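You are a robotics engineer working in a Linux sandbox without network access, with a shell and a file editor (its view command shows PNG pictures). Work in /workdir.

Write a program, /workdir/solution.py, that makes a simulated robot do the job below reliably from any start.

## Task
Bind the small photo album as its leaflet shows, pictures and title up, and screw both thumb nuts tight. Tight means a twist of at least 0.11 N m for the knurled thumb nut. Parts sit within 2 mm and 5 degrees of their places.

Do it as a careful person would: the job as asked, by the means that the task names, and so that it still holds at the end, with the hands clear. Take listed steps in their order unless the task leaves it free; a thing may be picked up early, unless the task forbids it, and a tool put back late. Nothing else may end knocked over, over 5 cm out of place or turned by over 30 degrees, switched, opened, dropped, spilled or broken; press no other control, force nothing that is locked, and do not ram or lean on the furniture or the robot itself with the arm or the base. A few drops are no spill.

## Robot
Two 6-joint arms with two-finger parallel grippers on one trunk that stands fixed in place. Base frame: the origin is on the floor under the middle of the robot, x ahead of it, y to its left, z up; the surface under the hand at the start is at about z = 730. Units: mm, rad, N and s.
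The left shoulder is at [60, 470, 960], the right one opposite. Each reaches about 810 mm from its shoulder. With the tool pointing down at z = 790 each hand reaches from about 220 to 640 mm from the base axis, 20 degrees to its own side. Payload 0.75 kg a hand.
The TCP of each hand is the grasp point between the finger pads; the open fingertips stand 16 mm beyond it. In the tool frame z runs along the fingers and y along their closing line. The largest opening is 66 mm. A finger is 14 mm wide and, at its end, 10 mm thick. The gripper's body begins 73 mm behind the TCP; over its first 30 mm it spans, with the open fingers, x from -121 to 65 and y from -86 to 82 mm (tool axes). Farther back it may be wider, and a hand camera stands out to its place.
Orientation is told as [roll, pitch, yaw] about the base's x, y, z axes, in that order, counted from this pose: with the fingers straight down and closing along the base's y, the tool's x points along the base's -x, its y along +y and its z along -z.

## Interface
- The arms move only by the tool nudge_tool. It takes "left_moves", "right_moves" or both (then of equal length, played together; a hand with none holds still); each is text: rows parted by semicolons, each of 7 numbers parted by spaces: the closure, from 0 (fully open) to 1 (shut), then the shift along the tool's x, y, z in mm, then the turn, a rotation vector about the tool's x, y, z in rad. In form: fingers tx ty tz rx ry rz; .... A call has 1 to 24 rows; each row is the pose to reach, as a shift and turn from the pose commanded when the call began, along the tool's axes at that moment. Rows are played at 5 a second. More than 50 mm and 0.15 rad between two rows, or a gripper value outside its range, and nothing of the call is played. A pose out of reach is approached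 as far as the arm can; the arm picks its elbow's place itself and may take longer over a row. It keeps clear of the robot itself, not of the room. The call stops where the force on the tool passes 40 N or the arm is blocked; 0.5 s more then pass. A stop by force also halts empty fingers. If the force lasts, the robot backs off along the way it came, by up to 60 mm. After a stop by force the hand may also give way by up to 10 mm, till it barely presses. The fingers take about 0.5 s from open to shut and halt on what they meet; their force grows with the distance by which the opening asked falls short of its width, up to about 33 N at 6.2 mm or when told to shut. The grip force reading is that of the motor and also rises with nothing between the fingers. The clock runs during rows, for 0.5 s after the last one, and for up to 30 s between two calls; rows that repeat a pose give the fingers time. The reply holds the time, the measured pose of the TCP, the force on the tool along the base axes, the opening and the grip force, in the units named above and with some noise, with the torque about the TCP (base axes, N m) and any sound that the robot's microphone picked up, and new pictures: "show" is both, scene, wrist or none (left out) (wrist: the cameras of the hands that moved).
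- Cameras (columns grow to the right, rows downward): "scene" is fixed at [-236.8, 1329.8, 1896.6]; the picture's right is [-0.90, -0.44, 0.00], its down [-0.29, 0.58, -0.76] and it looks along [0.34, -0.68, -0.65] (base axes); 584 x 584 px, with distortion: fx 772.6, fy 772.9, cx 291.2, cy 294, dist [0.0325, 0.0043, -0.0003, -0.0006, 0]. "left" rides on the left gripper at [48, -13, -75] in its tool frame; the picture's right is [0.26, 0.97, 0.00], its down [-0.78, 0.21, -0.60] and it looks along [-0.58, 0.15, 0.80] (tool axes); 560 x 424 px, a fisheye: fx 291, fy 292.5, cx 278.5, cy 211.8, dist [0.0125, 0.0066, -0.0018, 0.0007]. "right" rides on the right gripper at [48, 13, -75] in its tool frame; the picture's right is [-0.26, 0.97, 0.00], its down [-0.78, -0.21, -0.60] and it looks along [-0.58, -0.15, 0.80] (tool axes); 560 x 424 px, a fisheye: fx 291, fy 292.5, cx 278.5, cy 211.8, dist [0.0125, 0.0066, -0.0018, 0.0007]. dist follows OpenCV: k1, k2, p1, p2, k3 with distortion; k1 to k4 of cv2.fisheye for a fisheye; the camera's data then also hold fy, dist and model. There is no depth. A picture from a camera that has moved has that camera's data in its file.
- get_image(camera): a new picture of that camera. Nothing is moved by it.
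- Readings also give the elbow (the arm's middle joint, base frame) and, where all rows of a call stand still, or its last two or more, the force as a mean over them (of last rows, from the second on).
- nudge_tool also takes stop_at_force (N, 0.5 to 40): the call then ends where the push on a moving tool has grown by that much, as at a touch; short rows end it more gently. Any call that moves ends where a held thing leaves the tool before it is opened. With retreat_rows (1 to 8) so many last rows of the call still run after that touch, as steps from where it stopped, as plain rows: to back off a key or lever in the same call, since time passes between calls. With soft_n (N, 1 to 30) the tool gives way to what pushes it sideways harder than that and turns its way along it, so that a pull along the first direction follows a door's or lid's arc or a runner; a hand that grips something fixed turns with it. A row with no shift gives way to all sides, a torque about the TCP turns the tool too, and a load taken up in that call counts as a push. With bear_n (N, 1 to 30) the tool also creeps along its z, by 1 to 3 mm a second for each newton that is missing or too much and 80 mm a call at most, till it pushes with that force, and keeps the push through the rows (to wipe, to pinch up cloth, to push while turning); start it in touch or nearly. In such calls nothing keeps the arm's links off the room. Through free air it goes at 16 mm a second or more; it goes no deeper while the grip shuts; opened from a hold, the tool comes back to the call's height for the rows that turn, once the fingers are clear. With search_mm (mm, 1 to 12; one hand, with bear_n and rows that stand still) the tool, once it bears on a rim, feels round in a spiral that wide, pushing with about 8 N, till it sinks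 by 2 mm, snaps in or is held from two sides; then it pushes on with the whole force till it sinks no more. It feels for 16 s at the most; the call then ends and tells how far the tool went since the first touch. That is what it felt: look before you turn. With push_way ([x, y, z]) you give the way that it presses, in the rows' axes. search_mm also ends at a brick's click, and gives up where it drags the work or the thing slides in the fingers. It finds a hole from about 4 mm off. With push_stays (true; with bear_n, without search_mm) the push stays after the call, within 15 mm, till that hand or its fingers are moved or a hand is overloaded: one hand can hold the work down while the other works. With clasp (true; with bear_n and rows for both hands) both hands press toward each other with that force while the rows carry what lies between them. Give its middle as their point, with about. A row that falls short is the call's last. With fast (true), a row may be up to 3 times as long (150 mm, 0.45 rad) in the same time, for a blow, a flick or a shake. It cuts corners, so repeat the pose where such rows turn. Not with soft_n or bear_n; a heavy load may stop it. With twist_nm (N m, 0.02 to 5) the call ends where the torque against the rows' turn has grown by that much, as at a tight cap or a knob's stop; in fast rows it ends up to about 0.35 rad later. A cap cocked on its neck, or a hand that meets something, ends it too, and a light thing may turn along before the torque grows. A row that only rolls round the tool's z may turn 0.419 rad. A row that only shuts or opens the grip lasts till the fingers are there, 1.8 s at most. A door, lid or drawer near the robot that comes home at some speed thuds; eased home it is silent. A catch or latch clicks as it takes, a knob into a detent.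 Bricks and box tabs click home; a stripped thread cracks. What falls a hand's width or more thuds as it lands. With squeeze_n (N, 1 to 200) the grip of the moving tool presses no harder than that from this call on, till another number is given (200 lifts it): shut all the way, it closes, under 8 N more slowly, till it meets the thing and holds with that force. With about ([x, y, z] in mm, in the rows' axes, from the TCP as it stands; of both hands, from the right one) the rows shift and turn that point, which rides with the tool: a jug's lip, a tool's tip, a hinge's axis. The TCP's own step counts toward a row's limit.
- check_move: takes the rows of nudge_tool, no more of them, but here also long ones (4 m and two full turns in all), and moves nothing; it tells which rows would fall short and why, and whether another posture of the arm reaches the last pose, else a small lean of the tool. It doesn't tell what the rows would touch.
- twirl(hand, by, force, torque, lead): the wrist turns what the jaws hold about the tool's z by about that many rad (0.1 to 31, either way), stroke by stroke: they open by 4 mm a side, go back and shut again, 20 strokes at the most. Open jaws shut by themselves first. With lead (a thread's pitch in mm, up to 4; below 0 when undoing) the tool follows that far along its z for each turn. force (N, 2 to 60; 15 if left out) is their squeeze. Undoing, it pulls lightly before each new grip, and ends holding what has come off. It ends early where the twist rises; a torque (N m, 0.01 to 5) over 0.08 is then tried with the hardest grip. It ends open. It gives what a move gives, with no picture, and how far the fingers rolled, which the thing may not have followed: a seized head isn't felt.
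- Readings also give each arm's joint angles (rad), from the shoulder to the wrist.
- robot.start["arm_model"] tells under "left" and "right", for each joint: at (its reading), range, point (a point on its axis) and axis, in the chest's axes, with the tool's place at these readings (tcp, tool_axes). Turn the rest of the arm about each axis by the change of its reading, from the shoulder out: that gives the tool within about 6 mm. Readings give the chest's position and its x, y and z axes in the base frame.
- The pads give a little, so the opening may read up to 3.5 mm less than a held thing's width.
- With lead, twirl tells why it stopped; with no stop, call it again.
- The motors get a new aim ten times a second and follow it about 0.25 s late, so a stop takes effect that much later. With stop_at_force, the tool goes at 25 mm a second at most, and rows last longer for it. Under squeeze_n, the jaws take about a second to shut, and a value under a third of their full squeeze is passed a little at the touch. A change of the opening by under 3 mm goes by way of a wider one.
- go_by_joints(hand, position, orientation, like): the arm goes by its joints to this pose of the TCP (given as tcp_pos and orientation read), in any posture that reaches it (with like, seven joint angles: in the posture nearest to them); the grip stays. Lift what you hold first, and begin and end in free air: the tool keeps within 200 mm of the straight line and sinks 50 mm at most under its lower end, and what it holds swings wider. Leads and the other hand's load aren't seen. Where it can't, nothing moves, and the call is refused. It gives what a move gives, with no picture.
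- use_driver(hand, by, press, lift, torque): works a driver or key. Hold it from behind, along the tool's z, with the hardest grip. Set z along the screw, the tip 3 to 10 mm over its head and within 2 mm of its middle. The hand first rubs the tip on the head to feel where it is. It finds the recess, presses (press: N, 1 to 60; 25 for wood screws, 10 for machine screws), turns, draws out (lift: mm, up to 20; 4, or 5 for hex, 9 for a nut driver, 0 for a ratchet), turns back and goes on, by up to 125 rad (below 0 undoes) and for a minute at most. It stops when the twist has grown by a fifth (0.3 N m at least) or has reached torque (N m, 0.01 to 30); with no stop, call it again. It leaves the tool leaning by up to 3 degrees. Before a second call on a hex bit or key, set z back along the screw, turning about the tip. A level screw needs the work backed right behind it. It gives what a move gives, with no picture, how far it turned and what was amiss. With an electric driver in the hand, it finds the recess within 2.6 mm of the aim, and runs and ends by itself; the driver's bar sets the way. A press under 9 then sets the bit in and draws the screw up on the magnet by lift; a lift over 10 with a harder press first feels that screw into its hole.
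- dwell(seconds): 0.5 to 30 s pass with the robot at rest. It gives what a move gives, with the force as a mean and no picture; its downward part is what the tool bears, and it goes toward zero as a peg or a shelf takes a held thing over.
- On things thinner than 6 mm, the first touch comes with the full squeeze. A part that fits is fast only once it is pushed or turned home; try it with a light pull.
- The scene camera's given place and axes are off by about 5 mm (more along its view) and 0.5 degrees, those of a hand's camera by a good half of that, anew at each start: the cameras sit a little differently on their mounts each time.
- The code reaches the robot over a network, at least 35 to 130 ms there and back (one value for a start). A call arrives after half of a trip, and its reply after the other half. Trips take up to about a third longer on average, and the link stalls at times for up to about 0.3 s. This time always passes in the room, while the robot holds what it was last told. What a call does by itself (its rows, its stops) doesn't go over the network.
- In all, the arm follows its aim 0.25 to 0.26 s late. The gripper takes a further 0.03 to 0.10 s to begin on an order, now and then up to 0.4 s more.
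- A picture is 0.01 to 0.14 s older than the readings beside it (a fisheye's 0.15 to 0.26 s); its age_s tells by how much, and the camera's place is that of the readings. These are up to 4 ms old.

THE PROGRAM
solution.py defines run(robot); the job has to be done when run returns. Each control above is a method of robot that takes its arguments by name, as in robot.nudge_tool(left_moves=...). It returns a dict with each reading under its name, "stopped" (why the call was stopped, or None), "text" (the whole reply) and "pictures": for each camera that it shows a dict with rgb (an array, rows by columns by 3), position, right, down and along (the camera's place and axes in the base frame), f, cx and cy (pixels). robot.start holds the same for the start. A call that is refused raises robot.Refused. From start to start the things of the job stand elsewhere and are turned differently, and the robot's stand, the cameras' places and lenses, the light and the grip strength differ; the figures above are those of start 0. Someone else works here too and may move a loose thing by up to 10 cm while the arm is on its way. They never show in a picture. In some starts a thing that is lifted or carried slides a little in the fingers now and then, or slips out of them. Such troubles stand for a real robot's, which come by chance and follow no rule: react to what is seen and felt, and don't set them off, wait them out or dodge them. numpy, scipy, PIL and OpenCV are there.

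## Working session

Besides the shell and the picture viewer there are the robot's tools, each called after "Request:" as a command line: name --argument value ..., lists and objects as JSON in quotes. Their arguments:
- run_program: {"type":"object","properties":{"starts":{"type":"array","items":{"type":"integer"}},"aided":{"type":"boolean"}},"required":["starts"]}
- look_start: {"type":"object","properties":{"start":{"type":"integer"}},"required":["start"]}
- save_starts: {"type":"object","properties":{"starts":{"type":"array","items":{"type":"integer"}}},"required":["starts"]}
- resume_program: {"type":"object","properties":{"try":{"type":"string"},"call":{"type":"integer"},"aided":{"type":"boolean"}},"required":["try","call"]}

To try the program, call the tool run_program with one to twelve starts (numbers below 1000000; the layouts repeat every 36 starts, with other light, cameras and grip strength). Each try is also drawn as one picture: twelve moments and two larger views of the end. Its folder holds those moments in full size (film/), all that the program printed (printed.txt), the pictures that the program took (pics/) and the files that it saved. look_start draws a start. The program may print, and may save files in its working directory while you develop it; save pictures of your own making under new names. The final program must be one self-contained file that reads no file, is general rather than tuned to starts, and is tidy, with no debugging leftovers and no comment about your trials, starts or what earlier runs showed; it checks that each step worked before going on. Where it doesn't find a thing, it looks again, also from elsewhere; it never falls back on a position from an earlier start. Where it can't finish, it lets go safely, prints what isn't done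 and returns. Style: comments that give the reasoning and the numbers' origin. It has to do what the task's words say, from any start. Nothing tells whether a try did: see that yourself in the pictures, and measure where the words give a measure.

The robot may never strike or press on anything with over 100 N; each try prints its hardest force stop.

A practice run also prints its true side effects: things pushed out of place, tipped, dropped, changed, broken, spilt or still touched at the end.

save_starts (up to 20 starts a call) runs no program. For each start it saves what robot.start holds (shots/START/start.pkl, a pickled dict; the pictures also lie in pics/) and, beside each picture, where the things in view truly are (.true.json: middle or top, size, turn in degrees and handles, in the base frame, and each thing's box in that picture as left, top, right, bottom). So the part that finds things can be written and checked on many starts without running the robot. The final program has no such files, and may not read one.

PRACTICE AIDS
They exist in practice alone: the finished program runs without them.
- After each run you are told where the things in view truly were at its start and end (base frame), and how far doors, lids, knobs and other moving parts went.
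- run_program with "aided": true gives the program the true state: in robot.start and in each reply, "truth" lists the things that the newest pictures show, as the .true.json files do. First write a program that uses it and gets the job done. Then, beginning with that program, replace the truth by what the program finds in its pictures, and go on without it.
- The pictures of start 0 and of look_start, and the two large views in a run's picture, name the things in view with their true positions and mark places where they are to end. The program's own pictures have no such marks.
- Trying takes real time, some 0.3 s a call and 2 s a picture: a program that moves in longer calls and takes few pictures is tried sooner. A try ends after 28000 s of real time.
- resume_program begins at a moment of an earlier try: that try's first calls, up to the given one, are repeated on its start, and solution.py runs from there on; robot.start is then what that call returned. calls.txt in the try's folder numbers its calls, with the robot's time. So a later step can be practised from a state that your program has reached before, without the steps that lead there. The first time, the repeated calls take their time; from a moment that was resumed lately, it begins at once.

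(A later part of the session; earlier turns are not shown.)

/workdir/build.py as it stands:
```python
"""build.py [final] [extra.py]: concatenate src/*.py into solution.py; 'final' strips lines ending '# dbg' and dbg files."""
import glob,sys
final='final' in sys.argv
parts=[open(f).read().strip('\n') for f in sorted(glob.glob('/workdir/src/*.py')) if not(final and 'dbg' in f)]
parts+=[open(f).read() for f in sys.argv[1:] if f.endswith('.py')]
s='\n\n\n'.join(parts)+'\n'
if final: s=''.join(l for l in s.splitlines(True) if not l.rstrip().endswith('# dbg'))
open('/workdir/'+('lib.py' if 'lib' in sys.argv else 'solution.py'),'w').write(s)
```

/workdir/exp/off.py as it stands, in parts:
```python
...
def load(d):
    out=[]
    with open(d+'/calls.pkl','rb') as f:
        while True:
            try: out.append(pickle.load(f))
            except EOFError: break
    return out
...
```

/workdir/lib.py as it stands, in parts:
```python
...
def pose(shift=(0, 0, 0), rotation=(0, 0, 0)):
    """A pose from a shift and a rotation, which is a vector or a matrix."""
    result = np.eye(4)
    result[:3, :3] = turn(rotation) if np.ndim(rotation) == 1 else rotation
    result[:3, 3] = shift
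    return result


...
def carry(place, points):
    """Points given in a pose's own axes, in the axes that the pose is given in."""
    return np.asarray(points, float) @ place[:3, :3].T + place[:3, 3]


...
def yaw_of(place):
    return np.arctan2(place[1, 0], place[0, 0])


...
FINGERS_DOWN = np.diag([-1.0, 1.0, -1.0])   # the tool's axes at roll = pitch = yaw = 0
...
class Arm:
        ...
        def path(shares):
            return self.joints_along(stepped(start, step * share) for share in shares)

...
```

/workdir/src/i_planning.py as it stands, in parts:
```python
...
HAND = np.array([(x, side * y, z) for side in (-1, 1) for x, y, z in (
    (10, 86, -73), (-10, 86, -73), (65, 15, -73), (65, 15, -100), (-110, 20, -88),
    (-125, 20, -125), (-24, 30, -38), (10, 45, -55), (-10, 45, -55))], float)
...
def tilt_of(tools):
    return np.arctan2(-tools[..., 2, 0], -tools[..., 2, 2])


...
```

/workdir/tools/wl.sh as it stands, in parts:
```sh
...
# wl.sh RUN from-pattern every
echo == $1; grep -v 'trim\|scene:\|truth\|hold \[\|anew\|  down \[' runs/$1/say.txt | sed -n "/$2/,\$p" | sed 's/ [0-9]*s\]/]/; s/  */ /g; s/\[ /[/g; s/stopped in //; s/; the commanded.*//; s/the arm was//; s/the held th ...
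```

```bash
cd /workdir; cat src/c_camera.py; cat exp/off.py; cat exp/p1.py
```

```text
# ------------------------------------------------------------------------------------ pictures

FULL_OPENING = 66.0
FINGERTIP = 16.0        # the fingertips stand this far beyond the TCP

# Each material's colour as (ln R/G, ln B/G), from its palest, under glare, to its deepest.
# The table's wood is the reference for a camera's colour cast.
TABLE_COLOUR = np.array([0.29, -0.31])
COLOURS = {"table": ((0.21, -0.17), (0.35, -0.42)), "pine": ((0.13, -0.17), (0.26, -0.44)),
           "pink": ((0.28, 0.06), (0.34, 0.07)), "grey": ((0.03, 0.04), (0.05, -0.01)),
           "brown": ((0.44, -0.16), (0.68, -0.48)), "orange": ((0.46, -0.50), (0.56, -0.62)),
           "yellow": ((0.13, -0.64), (0.16, -0.85)), "brass": ((0.22, -0.66), (0.30, -0.95)),
           "green": ((-0.18, -0.30), (-0.32, -0.50)), "blue": ((-0.14, 0.19), (-0.28, 0.33)),
           "knurl": ((0.40, -0.86), (0.52, -1.28))}      # brass that mirrors the table


def colour_table():
    """For each material, its likelihood over colours from -1.28 to 1.27 by 0.01."""
    span = np.arange(-128, 128) / 100
    chroma, likes = grid(span, span)[..., :2], {}
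    for name, (pale, deep) in COLOURS.items():
        way = np.subtract(deep, pale)
        off = chroma - pale - np.clip((chroma - pale) @ way / (way @ way), 0, 1)[..., None] * way
        likes[name] = (1 + (off ** 2).sum(2) / 0.07 ** 2) ** -4
    total = sum(likes.values()) + 0.01
    table = {name: like / total for name, like in likes.items()}
    table["bare"] = table["table"] + table["pine"] + table["pink"]
    # In shade the yellow page comes close to brass, and polished brass close to yellow.
    table["yellow"], table["brass"] = (table["yellow"] + table["brass"] / 2,
                                       table["brass"] + table["knurl"] + table["yellow"] / 2)
    return {name: np.float32(like) for name, like in table.items()}


COLOUR_TABLE = colour_table()


def finger_outline(opening, side):
    """The tip's two corners and the edges that run up from them, in the tool's axes.

    These are the lines of a finger that the hand's camera sees against the background.
    """
    inner = side * opening / 2
    return (np.array([8.69, inner + side * 0.11, 16.79]), np.array([0.19, side * 0.49, -1]),
            np.array([-1.36, inner - side * 0.12, 16.03]), np.array([-0.35, side * 0.09, -1]))


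def sample(image, pixels):
    """The image's values at pixels (rows by columns by 2), interpolated; zero outside it."""
    return cv2.remap(image, pixels.astype(np.float32), None, cv2.INTER_LINEAR)


def chroma_of(rgb):
    logs = np.log(rgb + 4)
    return np.dstack([logs[..., 0] - logs[..., 1], logs[..., 2] - logs[..., 1]])


class View:
    """A picture of a hand's camera, with the joint readings at which it was taken."""

    def __init__(self, kinematics, picture, joints, opening):
        self.kinematics, self.joints, self.opening = kinematics, joints, opening
        self.picture = picture["rgb"]
        self.focal = np.array([picture["f"], picture["fy"]])
        self.centre = np.array([picture["cx"], picture["cy"]])
        self.distortion = np.array(picture["dist"])
        self.chroma, self.level, self.sightings = None, 100.0, {}
        self.refresh()

    def refresh(self):
        """Works out again what depends on the arm's errors."""
        self.tool = self.kinematics.true_pose(self.joints)
        self.pose = self.tool @ self.kinematics.mount()
        self.clear = self.clear_of_hand()

    @property
    @functools.lru_cache(maxsize=6)
    def rgb(self):
        return cv2.GaussianBlur(self.picture.astype(np.float32), (0, 0), 0.7)

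    def lens(self, points):
        """Pixels of points that are given in the camera's axes."""
        radius = np.hypot(points[..., 0], points[..., 1]) + 1e-9
        angle = np.minimum(np.arctan2(radius, points[..., 2]), 1.4)
        (k1, k2, k3, k4), square = self.distortion, angle * angle
        bent = angle * (1 + square * (k1 + square * (k2 + square * (k3 + square * k4))))
        return points[..., :2] * (bent / radius)[..., None] * self.focal + self.centre

    def pixels(self, points):
        return self.lens(carry(inverse(self.pose), points))

    def clear_of_hand(self):
        """1 where the picture shows the room, 0 at the fingers and the lens's dark corners."""
        height, width = self.picture.shape[:2]
        clear = np.zeros((height, width), np.uint8)
        cv2.circle(clear, (width // 2, height // 2), 305, 1, -1)
        clear[:2] = clear[-45:] = clear[:, :2] = clear[:, -2:] = 0
        from_tool = inverse(self.kinematics.mount())
        for side in (1, -1):
            near, up_near, far, up_far = finger_outline(self.opening, side)
            inner = side * self.opening / 2
            blade = [corner + up * rise for rise in (0, 15, 30, 45, 60, 80)
                     for corner, up in ((near, up_near), (far, up_far))]
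            blade += [near + (0.05 * rise, side * 0.56 * rise, -rise) for rise in (30, 60)]
            bracket = [(x, inner + side * y, z) for x in (-5, 19) for y in (12, 46)
                       for z in (-27, -70)]
            for solid in (blade, bracket):
                outline = cv2.convexHull(np.int32(self.lens(carry(from_tool, solid)).round()))
                cv2.fillConvexPoly(clear, outline, 0)
                cv2.polylines(clear, [outline], True, 0, 3)
        return clear

    def balance(self, cast):
        """Takes the camera's colour cast out, and gauges the exposure by the wood in view."""
        rgb = self.rgb
        steps = np.uint16(np.clip((chroma_of(rgb) - np.float32(cast)) * 100 + 128.5, 0, 255))
        self.chroma = steps[..., 0] + 256 * steps[..., 1]       # an index into the colour table
        light, clear = rgb @ np.full(3, 1 / 3, np.float32), self.clear > 0
        wood = np.r_[light[clear & (self.colour("table") > 0.6)],
                     light[clear & (self.colour("pine") > 0.6)] / 1.3]
        self.level = np.median(wood) if len(wood) > 2000 else 100.0

    def colour(self, name):
        """For each pixel, how likely it is to show this material."""
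        like = COLOUR_TABLE[name].take(self.chroma)
        if name == "grey":
            like *= np.clip((1.0 - self.rgb[..., 1] / self.level) / 0.25, 0, 1)
        if name == "brass":     # a lamp's reflection in it is overexposed
            red, green, blue = cv2.split(self.picture)
            like[(red > 245) & (green > 215) & (blue < 225)] = 1
        return like


def colour_cast(views):
    """A camera's colour cast: how far the commonest wood-like colour is from the table's."""
    chroma = np.vstack([chroma_of(view.rgb)[::4, ::4][view.clear[::4, ::4] > 0] for view in views])
    middle = TABLE_COLOUR
    for radius in (0.2, 0.15, 0.1, 0.07, 0.07, 0.07):
        middle = chroma[np.linalg.norm(chroma - middle, axis=1) < radius].mean(0)
    return middle - TABLE_COLOUR


def calibrate_mount(views):
    """Finds the camera's place on the tool from the open fingers' outline.

    The fingers stay put in the pictures while the room changes, so the pictures' mean shows them
    dark on an even ground. Returns the mount's six errors and their information matrix.
    """
    view, kinematics = views[0], views[0].kinematics
    mean = cv2.GaussianBlur(np.mean([v.picture.mean(2) for v in views], 0), (0, 0), 0.7)
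    points, along = [], []
    for side in (1, -1):
        near, up_near, far, up_far = finger_outline(FULL_OPENING, side)
        for start, way, steps in ((far, up_far, np.linspace(3, 22, 14)),
                                  (near, up_near, np.linspace(3, 22, 14)),
                                  (near, far - near, (0.3, 0.5, 0.7))):
            points += [start + way * step for step in steps]
            along += [way * (side if way is up_near else -side)] * len(steps)
    points, along = np.array(points), np.array(along)

    def shown(mount_errors, spots):
        return view.lens(carry(inverse(kinematics.mount(np.r_[np.zeros(10), mount_errors])), spots))

    errors, prior = np.zeros(6), np.diag(ERROR_SIGMA[10:] ** -2.0)
    for reach in (24, 16, 10, 5, 3, 3):
        pixels = shown(errors, points)
        outward = (shown(errors, points + 0.01 * along) - pixels)[:, ::-1] * (1, -1)
        outward /= np.linalg.norm(outward, axis=1, keepdims=True)
        offsets = np.arange(-reach - 1, reach + 1.1, 0.5)
        light = sample(np.float32(mean), pixels[:, None] + offsets[:, None] * outward[:, None])
        rise = light[:, 2:] - light[:, :-2]
        edge = offsets[1:-1][0] + 0.5 * peak_places(rise, np.argmax(rise[:, 1:-1], 1) + 1)
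        slopes = np.column_stack([((shown(errors + d, points) - pixels) * outward).sum(1) / 1e-4
                                  for d in np.eye(6) * 1e-4])
        step = np.zeros(6)
        for _ in range(4):
            weight = 3 / (1 + ((edge - slopes @ step) / max(0.5, reach / 4)) ** 2)
            information = slopes.T @ (slopes * weight[:, None]) + prior
            step = np.linalg.solve(information, slopes.T @ (weight * edge) - prior @ errors)
        errors += step
    return errors, information


def peak_places(curves, peaks):
    """Where the curves (rows) peak, between their samples, given one inner sample for each."""
    rows = np.arange(len(curves)).reshape((-1,) + (1,) * (peaks.ndim - 1))
    before, top, after = (curves[rows, peaks + k] for k in (-1, 0, 1))
    return peaks + np.clip(0.5 * (before - after) / np.minimum(before - 2 * top + after, -1e-6),
                           -0.5, 0.5)
"""Offline views of a recorded run: R=Run('022_start6'); R.view(call); R.scene (after survey); R.arms"""
import sys,pickle,os,glob; sys.path.insert(0,'/workdir')
import lib
from lib import *
np.set_printoptions(precision=1,suppress=True,linewidth=200)
def load(d):
    out=[]
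    with open(d+'/calls.pkl','rb') as f:
        while True:
            try: out.append(pickle.load(f))
            except EOFError: break
    return out
class Run:
    def __init__(s,name,fresh=False):
        s.d=d='/workdir/runs/'+name; s.C=load(d); s.start=s.C[0][3]; s.n=0; s.offline=True; s.Refused=RuntimeError
        files=sorted(glob.glob(d+'/pics/*.png'),key=lambda f:int(os.path.basename(f).split('_')[0])); files=[f for f in files if int(os.path.basename(f).split('_')[0])>0]
        s.file=dict(zip([c[0] for c in s.C[1:] if c[3]['pictures']],files))
        lib.LIVE[0]=s
        if os.path.exists(d+'/cal.pkl') and not fresh:
            s.arms=[Arm(s,h) for h in('left','right')]
            cal,jig=pickle.load(open(d+'/cal.pkl','rb'))
            for a,(e,c) in zip(s.arms,cal): a.kinematics.errors,a.cast=e,c
            s.scene=Scene(jig)
        else:
            s.hands=Hands(s); s.arms=s.hands.arms; s.scene=s.hands.survey()
            pickle.dump(([(a.kinematics.errors,a.cast) for a in s.arms],s.scene.jig),open(d+'/cal.pkl','wb'))
    def reply(s,n):
        r=s.C[n][3]
        return dict(r,pictures={k:dict(p,rgb=cv2.imread(s.file[n])[...,::-1].copy()) for k,p in r['pictures'].items()})
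    def nudge_tool(s,**a):
        if a.get('show'):
            s.n=min(n for n in s.file if n>s.last); s.last=s.n
        else: s.n=min(s.n+1,min(n for n in s.file if n>s.last)-1)
        return s.reply(s.n) if a.get('show') else s.C[s.n][3]
    last=0
    go_by_joints=nudge_tool
    def arm_at(s,n):
        a=s.C[n][2]; arm=s.arms[(a.get('hand') or ('left' if 'left_moves' in a else 'right'))=='right']; arm.read(s.C[n][3]); return arm
    def view(s,n):
        arm=s.arm_at(n); v=View(arm.kinematics,s.reply(n)['pictures'][arm.side],arm.joints,arm.opening); v.balance(arm.cast); v.number=n; return v
    def views(s,a,b): return [s.view(n) for n in s.file if a<=n<=b]
"""planner dry run on the true layouts (parts' poses from centre/yaw; tilt direction guessed from foot/top)"""
from t6 import *
from lay import truth
class FA:
    def __init__(s,st,h): s.kinematics=Kinematics(st,h);s.side=h
    reaches=Arm.reaches
def scene(k):
    T=truth(k);j=[t for t in T if 'back c' in t['name']][0];sc=Scene(flat_pose(*j['centre'],np.radians(j['yaw'])));jx,jy=j['centre'][:2]
    sc.ground.table[:]=(sc.ground.SPOTS[...,0]>jx-160)&(sc.ground.SPOTS[...,1]>jy-260)
    sc.rests=[(flat_pose(*t['centre'][:2],730,np.radians(t['yaw'])),t['size'][0]) for t in T if 'rest' in t['name']]
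    P=sc.ground.SPOTS;sc.ground.free[:]=(P[...,0]>jx-150)&(P[...,0]<jx+340)&(P[...,1]>jy-255)&(P[...,1]<jy+380)
    todo=[]
    for t in T:
        sh=name2shape(t['name'])
        if sh and sh is not BACK_COVER: todo.append((t['centre'][2]-(20 if sh is SPACER_STRIP else 0),sh,t))
    for _,sh,t in sorted(todo,key=lambda a:a[0]):
        rl=Relief(sc,None);tl=np.radians(min(t['tilt'],180-t['tilt']));best=None
        for az in np.radians(np.arange(0,360,5)):
            p=flat_pose(*t['centre'],np.radians(t['yaw']))@pose(rotation=tl*np.array([np.cos(az),np.sin(az),0]))@pose((0,0,-sh.height/2))
            u=carry(p,patch(sh.length,sh.width,0,5));e=abs(u[:,2].min()-t['foot_top_z'][0])+np.maximum(0,rl.heights[rl.cells(u)]-u[:,2]).mean()*3
            if best is None or e<best[0]: best=(e,p)
        sc.parts.append(Part(sh,best[1]))
    return sc
def dry(k):
    st=pickle.load(open(f'/workdir/shots/{k}/start.pkl','rb'));A=[FA(st,h) for h in('left','right')];sc=scene(k);out=[]
    for sh in LEAVES+[NUT,NUT]:
        if not sc.of(sh): out.append('-');sc.stacked+=[sh]*(sh is not NUT);continue
        for n in range(6):
            G=[(Grasp(sc,A,p,sc.seats(sh),[]),[q for q in sc.parts if q.lies_on(p)]) for p in sc.of(sh)]
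            g,b=min(G,key=lambda x:x[0].cost+6*len(x[1]))
            if b: g=Grasp(sc,A,b[0],[],[])
            if g.part.shape is not NUT and g.cost>8:
                u=Pull(sc,A,g.part,[])
                if u.cost<g.cost:
                    p=g.part;o=carry(inverse(p.pose),carry(u.tool,(0,0,16)))[0];e=np.sign(o);far=carry(p.pose,(-e*40,0,0))+u.way*.9*(abs(o)<20);near=carry(p.pose,(e*65,0,0))+u.way*.9;d=unit(near-far)
                    out.append('(PULL%s%.0f %.0f o%.0f)'%(u.arm.side[0],u.cost,np.linalg.norm(u.way),o));p.pose=flat_pose(*(near-65*d)[:2],p.pose[2,3],np.arctan2(d[1],d[0]));continue
            if g.cost==np.inf: out.append(sh.name[:2]+'!NOGRASP%s'%g.part.middle.round());break
            p=g.part;gr=inverse(grip_frame(p))@g.tool
            tag='%s%s%.0f/%d'%(p.shape.name[:2],g.arm.side[0].upper(),g.cost,np.degrees(tilt_of(gr)).round())
            if g.cost>8: tag+=str(p.middle.round())
            if g.direct: out.append(tag);break
            if p.shape is NUT: gr=tool_pose(0,0,NUT_HEAD,0,np.clip(tilt_of(gr),TILTS[0],TILTS[-1]))@pose((0,0,NUT_DEPTH-FINGERTIP))
            pl=plan_parking(sc,A,g.arm,p,gr)
            if pl is None: out.append('(%s NOPARK)'%tag);break
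            out.append('(%s%s^%d)'%('B:' if b else '',tag,pl[2,3]-730));p.pose=flat_pose(*pl[:2,3],746 if pl[2,3]>745 and max([0]+[Relief(sc,p).under(carry(pl,patch(100,2))).max()])>745 else 730,yaw_of(pl))
        sc.parts.remove(g.part)
        if sh is NUT: sc.nutted[HOLE_X]=True
        else: sc.stacked.append(sh)
    print(k,' '.join(out),flush=True)
if __name__=='__main__':
    for k in sys.argv[1:]: dry(int(k))
```

```bash
cd /workdir; python build.py lib; cat > exp/s1.py <<'EOF'
import sys; sys.path.insert(0,'/workdir/exp')
from off import *
import re
rows=[]
for d in sorted(glob.glob('/workdir/runs/02[3-9]*')+glob.glob('/workdir/runs/03*')):
    if not os.path.exists(d+'/calls.pkl'): continue
    C=load(d); seen=0
    for n,name,a,r in C[1:]:
        t=r['text']
        if 'out of reach' in t:
            side='left' if 'left_moves' in a else 'right'
            P=pose(r[side+'_tcp_pos'],Rotation.from_euler('xyz',r[side+'_orientation']).as_matrix()@FINGERS_DOWN)
            pts=carry(P,HAND)
            dist=np.hypot(np.maximum(0,pts[:,0]-175),np.maximum(0,pts[:,2]-835))
            i=dist.argmin()
            why=[l for l in t.split('\n') if 'out of reach' in l][0]
            seen+=1
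            if seen<4: print(os.path.basename(d),n,side,P[:3,3],'tilt %.0f'%np.degrees(tilt_of(P)),'yaw %.0f'%np.degrees(yaw_of(P)+np.pi),'near',HAND[i],pts[i],'%.0f'%dist[i],why[-110:])
EOF
python exp/s1.py 2>&1 | cut -c1-300
```

```text
023_start7 99 left [192.5 262.2 846.6] tilt 31 yaw 187 near [-24.  30. -38.] [194.3 229.  889.2] 58 roached as far as the arm can: row 4 (row 4: the arm would meet the robot's body; short by 5.0 mm and 0.0 rad)
023_start7 101 left [191.9 262.7 845.3] tilt 31 yaw 187 near [-24.  30. -38.] [193.8 229.3 887.8] 56 oached as far as the arm can: row 3 (row 3: the arm would meet the robot's body; short by 24.0 mm and 0.0 rad)
023_start7 109 left [194.5 261.6 816.8] tilt 31 yaw 187 near [-24.  30. -38.] [196.2 228.6 859.6] 32 ached as far as the arm can: row 15 (row 15: the arm would meet the robot's body; short by 5.0 mm and 0.0 rad)
032_start163 131 left [388.2  22.1 919.6] tilt 88 yaw 176 near [-10. -86. -73.] [324.9 103.1 872.2] 154  far as the arm can: row 23 (row 23: joint 6 at its end (1 is at the shoulder); short by 1.0 mm and 0.087 rad)
032_start164 85 left [393.7  30.9 885. ] tilt 88 yaw 186 near [-10. -86. -73.] [308.6 102.6 864. ] 137  far as the arm can: row 23 (row 23: joint 6 at its end (1 is at the shoulder); short by 1.0 mm and 0.087 rad)
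032_start168 138 left [457.6  30.2 969.5] tilt 96 yaw 175 near [-10. -86. -73.] [381.5  97.5 919.5] 223 s far as the arm can: row 23 (row 23: joint 6 at its end (1 is at the shoulder); short by 1.0 mm and 0.07 rad)
032_start177 94 left [452.1  33.4 948.5] tilt 92 yaw 184 near [-10. -86. -73.] [374.3  97.1 896.4] 209  as far as the arm can: row 4 (row 4: joint 6 at its end (1 is at the shoulder); short by 2.0 mm and 0.07 rad)
032_start200 94 left [394.7  30.2 882. ] tilt 88 yaw 182 near [-10. -86. -73.] [313.6 105.5 858.1] 141  far as the arm can: row 23 (row 23: joint 6 at its end (1 is at the shoulder); short by 1.0 mm and 0.052 rad)
032_start207 89 left [331.8  28.9 895.6] tilt 94 yaw 165 near [ 10. -86. -73.] [243.9  93.2 864.5] 75 s far as the arm can: row 24 (row 24: joint 6 at its end (1 is at the shoulder); short by 2.0 mm and 0.14 rad)
035_start348 882 right [280.6 -53.  784.3] tilt 38 yaw 315 near [ 10. -86. -73.] [183.7 -72.2 839.7] 10 roached as far as the arm can: row 3 (row 3: the arm would meet the robot's body; short by 5.0 mm and 0.0 rad)
035_start348 901 right [280.7 -52.2 783.6] tilt 38 yaw 317 near [ 10. -86. -73.] [184.4 -72.8 839.5] 10 roached as far as the arm can: row 3 (row 3: the arm would meet the robot's body; short by 6.0 mm and 0.0 rad)
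035_start348 920 right [280.  -52.3 783.4] tilt 37 yaw 317 near [ 10. -86. -73.] [184.  -73.4 839.7] 10 roached as far as the arm can: row 3 (row 3: the arm would meet the robot's body; short by 3.0 mm and 0.0 rad)
```

```bash
cd /workdir; grep -H "parting\|taken\|SETBACK.*grip" runs/03[345]*/say.txt | sed 's/runs\///; s/\/say.txt//' | cut -c1-230; cat exp/w7.py
```

```text
033_start235:[79 41s]   parting [383.4  -2.  927.1  90.   15.  180. ] [-66.3  47.    3.5  -2.2  -1.3 110.1] way [-0.5   0.87  0.  ] 52 H [-12.   0.] B [-67.7   50.79]
033_start235:[91 41s]   taken spacer [-0.4  1.7  0.3 -0.1 -0.4  0.2] 13.9 33.0
033_start235:[97 41s]   taken blue page [ 0.5  0.1  0.1 -0.6  0.3  0.3] 56.9 32.7
033_start236:[70 38s]   parting [381.2  -2.  907.4 -90.  -15.   -0. ] [ 54.2 -11.5   1.6  -0.1  -0.8 -63.4] way [ 0.97 -0.26  0.  ] 56 H [-12.   0.] B [ 74.73 -52.62]
033_start236:[82 39s]   taken spacer [-1.1 -0.2 -0.5 -0.  -0.6 -0.2] 14.0 26.9
033_start236:[88 39s]   taken blue page [-0.2  0.5 -0.5 -0.2 -0.2 -0.1] 57.1 27.1
033_start240:[77 40s]   parting [ 481.1   -2.   911.3   90.   -30.  -180. ] [59.6  6.7  0.2 -1.   0.3 69.6] way [0.97 0.26 0.  ] 52 H [-12.   0.] B [75.63 49.77]
033_start240:[89 41s]   taken spacer [ 0.1  0.1 -1.  -0.2 -0.3 -0.3] 14.0 25.1
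033_start240:[95 41s]   taken blue page [-0.3  1.2  0.9 -0.3  0.1  0.2] 57.1 24.6
033_start243:[177 61s]   parting [479.6  -2.  982.4 -90.  -45.   -0. ] [-50.8  21.7   2.2  -1.7  -1.2  37.4] way [-1.  0.  0.] 24 H [18.  0.] B [-109.6  -23.2]
033_start243:[189 61s]   taken spacer [ 1.1 -0.2  0.9  0.2  0.3 -0.1] 14.1 23.1
033_start243:[195 61s]   taken blue page [-1.6 -1.7 -0.1  0.1 -0.4  0.2] 57.2 23.8
033_start244:[204 62s]   parting [ 428.7   -2.   996.    90.   -75.  -180. ] [-12.1 -57.1   2.3   1.1  -0.9 -37.6] way [ 0.5  -0.87  0.  ] 32 H [12.  0.] B [  7.67 -72.32]
033_start244:[216 62s]   taken spacer [-0.5  1.3  2.  -0.2 -0.1 -0. ] 14.0 27.9
033_start244:[222 62s]   taken blue page [-1.4 -0.  -1.3 -0.1 -0.5 -0.1] 56.6 27.9
033_start248:[174 60s]   parting [463.4  -2.  970.   90.   45.  180. ] [  3.4  39.9   3.1  16.6   0.4 -42. ] way [-0.71  0.71  0.  ] 44 H [54.  0.] B [-25.6   66.01]
033_start248:[186 60s]   taken spacer [-1.8  0.4 -1.1  0.  -0.4  0.3] 13.8 29.3
033_start248:[192 60s]   taken blue page [ 0.7  1.3 -1.5  0.1  0.5 -0.4] 57.2 28.9
033_start249:[145 49s]   parting [ 393.2   -2.   934.1   90.   -15.  -180. ] [ 7.7 74.2  7.  -1.5 -4.4 55.6] way [0.71 0.71 0.  ] 16 H [-54.   0.] B [ 9.95 77.45]
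033_start249:[157 49s]   taken spacer [-0.9 -1.2 -0.1  0.4 -0.3  0.2] 13.9 28.4
033_start249:[166 49s]   taken blue page [-1.3  0.9 -0.5 -0.4 -0.  -0.4] 57.6 27.8
033_start249:[192 51s]   parting [ 421.5   -2.   943.    71.6  -90.  -161.6] [ 29.9 114.5  -0.3   0.4  -0.5  54.8] way [-0.71 -0.71  0.  ] 4 H [36.  0.] B [ 7.38 82.59]
033_start249:[204 52s]   taken spacer [ 2.7 -2.5  0.1  0.6  0.6  0.3] 14.0 28.3
033_start249:[210 52s]   taken blue page [-1.3  2.9  1.5 -0.6 -0.5  0. ] 57.0 27.6
033_start271:[80 44s]   parting [383.2  -2.  927.2  90.   15.  180. ] [-66.2  47.1   3.3  -0.3  -0.8 109.8] way [-0.5   0.87  0.  ] 52 H [-12.   0.] B [-67.55  50.84]
033_start271:[92 45s]   taken spacer [-1.5  0.3 -1.1  0.1 -0.7 -0. ] 13.9 29.5
033_start271:[98 45s]   taken blue page [ 0.   0.4  0.3 -0.2  0.2  0.1] 57.0 29.7
033_start272:[70 38s]   parting [380.4  -2.  907.  -90.  -15.   -0. ] [ 54.8 -11.2   1.7 -11.9  -0.3 -63.4] way [ 0.97 -0.26  0.  ] 56 H [-12.   0.] B [ 75.41 -52.34]
033_start272:[82 39s]   taken spacer [-1.2 -0.8  0.2 -0.  -0.4 -0.1] 13.9 31.4
033_start272:[88 39s]   taken blue page [-0.2  0.1  0.1 -0.1  0.3  0. ] 56.8 31.0
033_start276:[73 40s]   parting [ 481.    -2.   911.2   90.   -30.  -180. ] [59.6  6.9  1.1 -1.7 -0.2 69.5] way [0.97 0.26 0.  ] 52 H [-12.   0.] B [75.75 50.  ]
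033_start276:[109 50s]   parting [378.9   2.  911.3  90.  -30.    0. ] [  59.8    7.2    1.2    3.4    0.4 -110.7] way [0.97 0.26 0.  ] 48 H [-12.   0.] B [76.12 50.22]
033_start276:[135 59s]   parting [376.2   2.  925.1  90.  -15.    0. ] [  59.5    7.5    3.3  -13.     1.7 -110.6] way [0.97 0.26 0.  ] 52 H [-12.   0.] B [75.74 50.58]
033_start276:[199 77s]   parting [376.7   2.  939.3  90.   -0.    0. ] [  59.7    7.3    1.6  -11.9    0.4 -111.1] way [0.97 0.26 0.  ] 52 H [-12.   0.] B [76.26 50.26]
033_start276:[240 84s]   parting [376.6   2.  939.2  90.   -0.    0. ] [  59.6    7.1    1.2  -11.2    1.1 -110.9] way [0.97 0.26 0.  ] 52 H [-12.   0.] B [76.04 50.02]
033_start276:[279 90s]   parting [376.8   2.  939.3  90.   -0.    0. ] [  59.5    7.     1.4  -11.7    1.5 -110.9] way [0.97 0.26 0.  ] 52 H [-12.   0.] B [75.88 49.98]
033_start276:[322 101s]   parting [376.9   2.  939.3  90.   -0.    0. ] [  59.5    7.4    1.5  -13.     0.9 -111. ] way [0.97 0.26 0.  ] 52 H [-12.   0.] B [76.02 50.37]
033_start276:[364 108s]   parting [376.7   2.  939.2  90.   -0.    0. ] [  59.6    7.3    1.6  -13.     0.5 -110.9] way [0.97 0.26 0.  ] 52 H [-12.   0.] B [76.05 50.28]
033_start279:[231 79s]   parting [491.4  -2.  967.4 -90.  -30.   -0. ] [ -50.6   21.1    2.9    3.1    1.5 -142.9] way [-1.  0.  0.] 28 H [18.  0.] B [-109.56  -23.54]
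033_start279:[243 79s]   taken spacer [ 0.8 -0.6  2.3  0.6  0.2  0.5] 13.6 32.7
033_start279:[249 79s]   taken blue page [ 0.  -2.2 -0.5  0.4 -0.1  0.2] 57.1 32.9
033_start280:[212 68s]   parting [ 411.7   -2.   991.8   90.   -60.  -180. ] [-11.7 -56.    1.6   3.2   0.2 -37.9] way [ 0.87 -0.5   0.  ] 60 H [-78.   0.] B [  2.55 -67.03]
033_start280:[224 68s]   taken spacer [-1.5  1.1  1.  -0.1 -0.3  0.6] 13.7 32.8
033_start280:[230 68s]   taken blue page [-1.1 -0.6  0.1 -0.5 -0.5  0.2] 57.0 32.9
034_start307:[256 58s]   parting [381.8  -2.  921.7  90.   15.  180. ] [-67.   46.8   3.    1.1  -1.3 109.6] way [-0.5   0.87  0.  ] 52 H [-12.   0.] B [-68.34  50.61]
034_start307:[268 59s]   taken spacer [-1.4  0.4 -0.6  0.2 -0.1 -0.2] 13.7 33.2
034_start307:[274 59s]   taken blue page [ 1.5  0.3  0.9  0.   0.7 -0.1] 56.9 33.2
034_start308:[230 53s]   parting [378.8  -2.  925.4 -90.   -0.    0. ] [ 54.7 -11.6   2.  -12.   -0.5 -63.6] way [1. 0. 0.] 48 H [-18.   0.] B [ 74.25 -50.99]
034_start308:[242 54s]   taken spacer [-1.  -0.9 -0.3 -0.1 -0.4  0.1] 13.7 33.0
034_start308:[248 54s]   taken blue page [ 0.4  2.3 -0.1 -0.8 -0.  -0.6] 57.1 32.8
034_start308:[341 59s]   parting [354.4  -2.  932.7 -90.   -0.    0. ] [ 89.1 -20.1   0.2  -0.3  -0.5 -65.1] way [0.71 0.71 0.  ] 16 H [-18.   0.] B [101.33 -46.45]
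034_start308:[352 59s]   taken spacer [-1.2 -2.4  1.9  0.4 -0.7  1.3] 16.2 33.3
034_start308:[358 59s]   taken blue page [ 0.2  7.7 -1.7 -1.3 -0.4 -0.4] 57.9 33.1
034_start312:[224 93s]   parting [ 484.4   -2.   920.3   90.   -15.  -180. ] [59.3  6.7  0.3 -0.5  0.3 69.4] way [1. 0. 0.] 44 H [-18.   0.] B [80.03 61.98]
034_start315:[221 76s]   parting [472.6  -2.  982.2 -90.  -45.   -0. ] [-50.5  21.6   2.9  -2.5  -1.2  37.1] way [-0.97 -0.26  0.  ] 40 H [24.  0.] B [-109.5   -22.99]
034_start315:[233 76s]   taken spacer [-0.2 -2.9  0.3  0.7  0.2  0.8] 13.7 32.3
034_start315:[239 76s]   taken blue page [-1.1 -1.6  0.2  0.4 -0.5  0.2] 56.9 32.8
034_start316:[385 75s]   parting [ 428.2   -2.   990.8   90.   -75.  -180. ] [-10.6 -53.4   7.3  14.4   0.1 -38.5] way [ 0.5  -0.87  0.  ] 40 H [12.  0.] B [ 12.07 -71.47]
034_start316:[397 76s]   taken spacer [ 0.5 -1.5 -0.6  0.5 -0.1 -0.1] 14.2 30.6
034_start316:[403 76s]   taken blue page [-1.9  0.4 -0.5 -0.1 -0.7 -0.3] 56.9 30.9
034_start320:[227 54s]   parting [468.7  -2.  951.8  90.   30.  180. ] [  1.8  40.1   0.3  -4.4   0.8 -42.5] way [-0.71  0.71  0.  ] 48 H [54.  0.] B [-23.25  63.03]
034_start320:[239 54s]   taken spacer [-0.9  1.  -0.6 -0.2 -0.3  0.1] 13.8 33.1
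034_start320:[245 54s]   taken blue page [ 0.5  0.7  0.5 -0.1  0.3  0. ] 57.3 32.8
035_start348:[104 47s]   parting [475.4 158.  961.6  90.   30.  180. ] [59.5  7.1  0.   0.  -0.  69.5] way [1. 0. 0.] 44 H [-18.   0.] B [74.96 48.29]
035_start348:[116 47s]   taken spacer [-0.9 -0.  -0.6  0.4 -0.5 -0.2] 13.6 28.0
035_start348:[124 47s]   taken blue page [ 0.5 -0.1  0.4 -0.2  0.2 -0. ] 56.9 28.1
035_start348:[197 55s]   parting [502.4 158.  970.2  90.   15.  180. ] [100.2  18.1   0.2   0.3  -0.2  69.8] way [ 0.71 -0.71  0.  ] 8 H [-18.   0.] B [108.52  40.6 ]
035_start348:[208 55s]   taken spacer [-1.4 -0.3 -0.5  0.1 -0.2  0.1] 0.2 21.4
035_start348:[214 55s] SETBACK the right hand missed its grip on a page and its spacer 
035_start352:[396 85s]   parting [ 397.6  158.   983.7   90.   -45.  -180. ] [-10.9 -55.2   0.    0.   -0.  -38.1] way [ 0.5  -0.87  0.  ] 36 H [12.  0.] B [  8. -70.]
035_start352:[408 85s]   taken spacer [-0.4 -3.6 -0.9  0.8 -0.   0.2] 13.6 32.8
035_start352:[414 85s]   taken blue page [-1.2  4.1 -1.  -0.8 -0.5 -0.3] 36.9 32.8
035_start352:    apart = parting.work()
import sys; sys.path.insert(0,'/workdir')
import lib
from lib import *
np.set_printoptions(precision=2,suppress=True)
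rng=np.random.default_rng(0)
for k,(c,x,y,yaw) in lib.KNOWN.items():
  for t in range(3):
    w=flat_pose(x+rng.normal()*1.2*(t>0),y+rng.normal()*1.2*(t>0),0.5,np.radians(yaw+rng.normal()*.5*(t>0))); d=Draw(w)
    if d.cost==np.inf: print(k,'none'); continue
    s=(inverse(w)@d.helping)[0,3]
    print(k,'cost %.0f'%d.cost,d.way[:2],d.length,'H',d.holding[0,3],'s %.0f'%s,d.helping[:2,3].round(),'F/30 %.0f %.0f'%tuple(30*pull_borne(d.holding,pose(a*d.way)@d.helping,pivot_of(pose(a*d.way)@w),d.way) for a in (0,d.length)))
```

```bash
cd /workdir; sed -n 14,72p runs/035_start348/say.txt | grep -v truth | cut -c1-150 | awk 'NR<6 || NR%3==0 || NR>36'; echo; grep "pull\|parting\|SETB" runs/034_start308/say.txt | cut -c1-150 | awk 'NR%4==1 || NR>34' | head -50
```

```text
[89 39s]   scene: blu [536, 194, 746, 0, 0, 165] n394; spa [477, 204, 747, 1, -1, -126] n174; spa [316, 394, 745, 5, 0, 84] n312; spa [283, 476, 740, 
[89 40s] PLAN Grasp blue page left cost 4.1 at [536.3 194.5 745.8  -0.4   0.2 164.8] n394 off 5 tilt 0 ask 0 lift 0.0 
[95 42s]   anew Grasp blue page left cost 4.1 at [536.4 195.  746.2   1.    0.  164.7] n266 off 5 tilt 0 ask 0 lift 0.0 
[98 42s]       trim 0 worst 0.40
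[99 42s]   down [1.4 0.4 1.4 0.1 0.3 0. ]
[101 42s]   closed 57.0 [1.2 0.1 1.5 0.1 0.2 0. ]
[104 47s]   parting [475.4 158.  961.6  90.   30.  180. ] [59.5  7.1  0.   0.  -0.  69.5] way [1. 0. 0.] 44 H [-18.   0.] B [74.96 48.29]
[116 47s]   taken spacer [-0.9 -0.  -0.6  0.4 -0.5 -0.2] 13.6 28.0
[127 47s]   pull [62.6  5.5 -0.1 70.4] 171 0 F 8 [ 8.  1. -0.] 56.9 13.7
[133 47s]   pull [66.8  5.2  1.1 70. ] 173 0 F 8 [7. 0. 0.] 56.9 14.0
[139 48s]   pull [70.5  5.3  1.1 70.1] 174 0 F 8 [ 8.  0. -0.] 56.9 14.0
[145 48s]   pull [74.6  5.7  0.1 70.2] 167 0 F 8 [ 7.  0. -0.] 56.9 14.4
[152 48s]   pull [78.4  5.8  0.5 70.1] 152 0 F 7 [7. 0. 0.] 56.9 14.4
[158 48s]   pull [82.3  5.7  0.5 69.9] 125 0 F 7 [ 8.  1. -0.] 56.9 14.4
[164 48s]   pull [86.   6.4  0.2 70.1] 91 0 F 7 [ 6.  1. -0.] 56.9 14.3
[170 48s]   pull [89.9  7.  -0.2 70.5] 55 0 F 6 [6. 1. 0.] 56.9 14.2
[172 48s]   pull [91.4  7.1 -0.1 70.4] 43 0 F 6 [6. 0. 1.] 56.9 14.2
[174 49s]   pull [93.3  7.2 -0.9 70.5] 29 0 F 6 [6. 1. 0.] 56.9 14.2
[177 49s]   pull [95.7  7.4 -1.3 70.6] 15 0 F 6 [6. 1. 1.] 56.9 14.4
[179 49s]   pull [98.6 11.2 -0.9 70.5] 9 0 F 6 [ 5. -2.  1.] 56.9 14.4
[181 49s]   pull [102.2  14.1  -0.5  70.8] 2 0 F 5 [ 6. -1.  1.] 56.9 15.1
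[184 49s]   pull [103.2  14.4  -1.9  70.2] 1 0 F 5 [ 5.  1. -1.] 56.9 15.1
[186 49s]   pull [101.9  15.9  -1.6  70. ] 5 0 F 5 [ 5. -0.  2.] 56.9 14.5
[188 49s]   pull [101.2  17.   -1.2  69.7] 9 0 F 5 [ 5. -0.  1.] 56.9 14.2
[190 49s]   pull [100.2  18.1  -1.   69.5] 16 0 F 5 [ 5. -0.  2.] 56.9 14.2
[196 49s]    ! nudge_tool None ['heard: thud']
[197 55s]   parting [502.4 158.  970.2  90.   15.  180. ] [100.2  18.1   0.2   0.3  -0.2  69.8] way [ 0.71 -0.71  0.  ] 8 H [-18.   0.] B [108.52  40.
[199 55s]   hold [ 1.9 -0.4 -1.2  0.6 -0.6  0.3] n93 0.79 56.9
[205 55s]       trim 0 worst 0.77
[208 55s]   taken spacer [-1.4 -0.3 -0.5  0.1 -0.2  0.1] 0.2 21.4
[214 55s] SETBACK the right hand missed its grip on a page and its spacer 
[216 56s]   lay down [580.  452.  740.7   0.   -0.  -90. ]
[220 56s]   hold [ 0.2 -0.   0.1  0.1 -0.  -0.1] n92 0.78 56.9
[235 60s]   scene: blu [580, 452, 741, 0, 0, -90] n266; spa [381, 138, 747, 7, 11, 24] n168; spa [316, 394, 745, 5, 0, 84] n312; spa [283, 476, 740, -

[230 53s]   parting [378.8  -2.  925.4 -90.   -0.    0. ] [ 54.7 -11.6   2.  -12.   -0.5 -63.6] way [1. 0. 0.] 48 H [-18.   0.] B [ 74.25 -50.99]
[257 54s]   pull [ 62.5 -18.1   0.1 -65.7] 178 0 F 9 [ 9. -0. -1.] 56.7 13.8
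[265 54s]   pull [ 68.5 -17.5   0.5 -65.5] 177 0 F 9 [9. 1. 1.] 56.7 13.8
[273 55s]   pull [ 73.5 -17.6   0.5 -64.7] 166 0 F 9 [9. 0. 0.] 56.6 14.2
[282 55s]   pull [ 77.7 -18.4   0.3 -64.3] 149 0 F 8 [9. 0. 1.] 56.6 14.5
[290 55s]   pull [ 81.3 -19.    0.5 -64.6] 127 0 F 8 [9. 0. 1.] 56.6 15.0
[298 55s]   pull [ 83.7 -20.7   0.2 -64.6] 112 0 F 8 [7. 1. 1.] 56.6 15.3
[307 55s]   pull [ 86.7 -21.7   0.3 -64.7] 93 0 F 8 [9. 1. 1.] 56.6 15.7
[315 56s]   pull [ 87.8 -21.   -0.1 -64.5] 77 0 F 7 [8. 1. 0.] 56.6 15.6
[319 56s]   pull [ 87.9 -20.9   0.3 -64.6] 74 0 F 7 [8. 0. 0.] 56.6 15.6
[321 56s]   pull [ 88.4 -20.6   0.4 -64.6] 72 0 F 7 [ 7. -0.  0.] 56.6 15.6
[323 56s]   pull [ 88.6 -20.5   0.4 -64.6] 68 0 F 7 [8. 1. 0.] 56.6 15.8
[326 56s]   pull [ 88.8 -20.4   0.3 -64.6] 64 0 F 7 [ 8. -0.  1.] 56.6 15.8
[328 56s]   pull [ 88.9 -20.3   0.2 -64.7] 63 0 F 7 [ 8. -0.  1.] 56.6 15.9
[330 56s]   pull [ 89.1 -19.9   0.1 -64.6] 61 0 F 7 [ 8. -0.  1.] 56.6 15.9
[332 56s]   pull [ 89.1 -20.1   0.2 -64.6] 63 0 F 7 [8. 0. 0.] 56.6 15.9
[334 56s]   pull [ 89.1 -20.1   0.  -64.5] 63 0 F 7 [8. 0. 1.] 56.6 15.9
[341 59s]   parting [354.4  -2.  932.7 -90.   -0.    0. ] [ 89.1 -20.1   0.2  -0.3  -0.5 -65.1] way [0.71 0.71 0.  ] 16 H [-18.   0.] B [101.33 -46.45
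[361 59s]   pull [ 91.5 -22.8  -3.8 -64.3] 53 0 F 8 [ 4.  4. -1.] 56.6 13.9
[364 59s]   pull [ 93.  -20.   -2.8 -64.9] 31 0 F 8 [7. 5. 0.] 56.8 14.4
[366 60s]   pull [ 94.2 -18.3  -2.7 -65. ] 22 0 F 8 [ 6.  6. -1.] 57.0 14.4
[368 60s]   pull [ 95.2 -16.8  -2.2 -65.1] 14 0 F 8 [ 6.  5. -1.] 56.6 14.0
[370 60s]   pull [ 95.8 -12.6  -3.2 -64.9] 6 0 F 8 [ 5.  3. -0.] 56.2 14.1
[372 60s]   pull [ 96.8  -9.9  -3.1 -64.9] 2 0 F 8 [ 7.  5. -1.] 56.2 13.9
[374 60s]   pull [ 98.2  -8.6  -3.1 -65.2] 0 1 F 9 [ 6.  5. -1.] 56.2 13.9
[376 60s]   pull [100.   -7.1  -2.9 -65.5] 0 3 F 8 [6. 5. 0.] 56.2 13.9
[378 60s]   pull [100.9  -6.3  -3.4 -65.6] 0 4 F 8 [7. 5. 0.] 56.2 13.9
[380 60s]   pull [102.8  -4.9  -3.8 -66. ] 0 7 F 8 [6. 5. 0.] 56.2 13.8
[382 60s]   pull [104.7  -3.1  -3.8 -65.9] 0 9 F 8 [6. 5. 0.] 56.2 13.8
[384 60s]   pull [106.7  -1.4  -3.6 -65.9] 0 12 F 8 [6. 4. 1.] 56.2 13.8
[387 60s]   pull [124.7  16.   -1.9 -64.7] 0 35 F 8 [ 2.  1. -1.] 56.5 13.8
```

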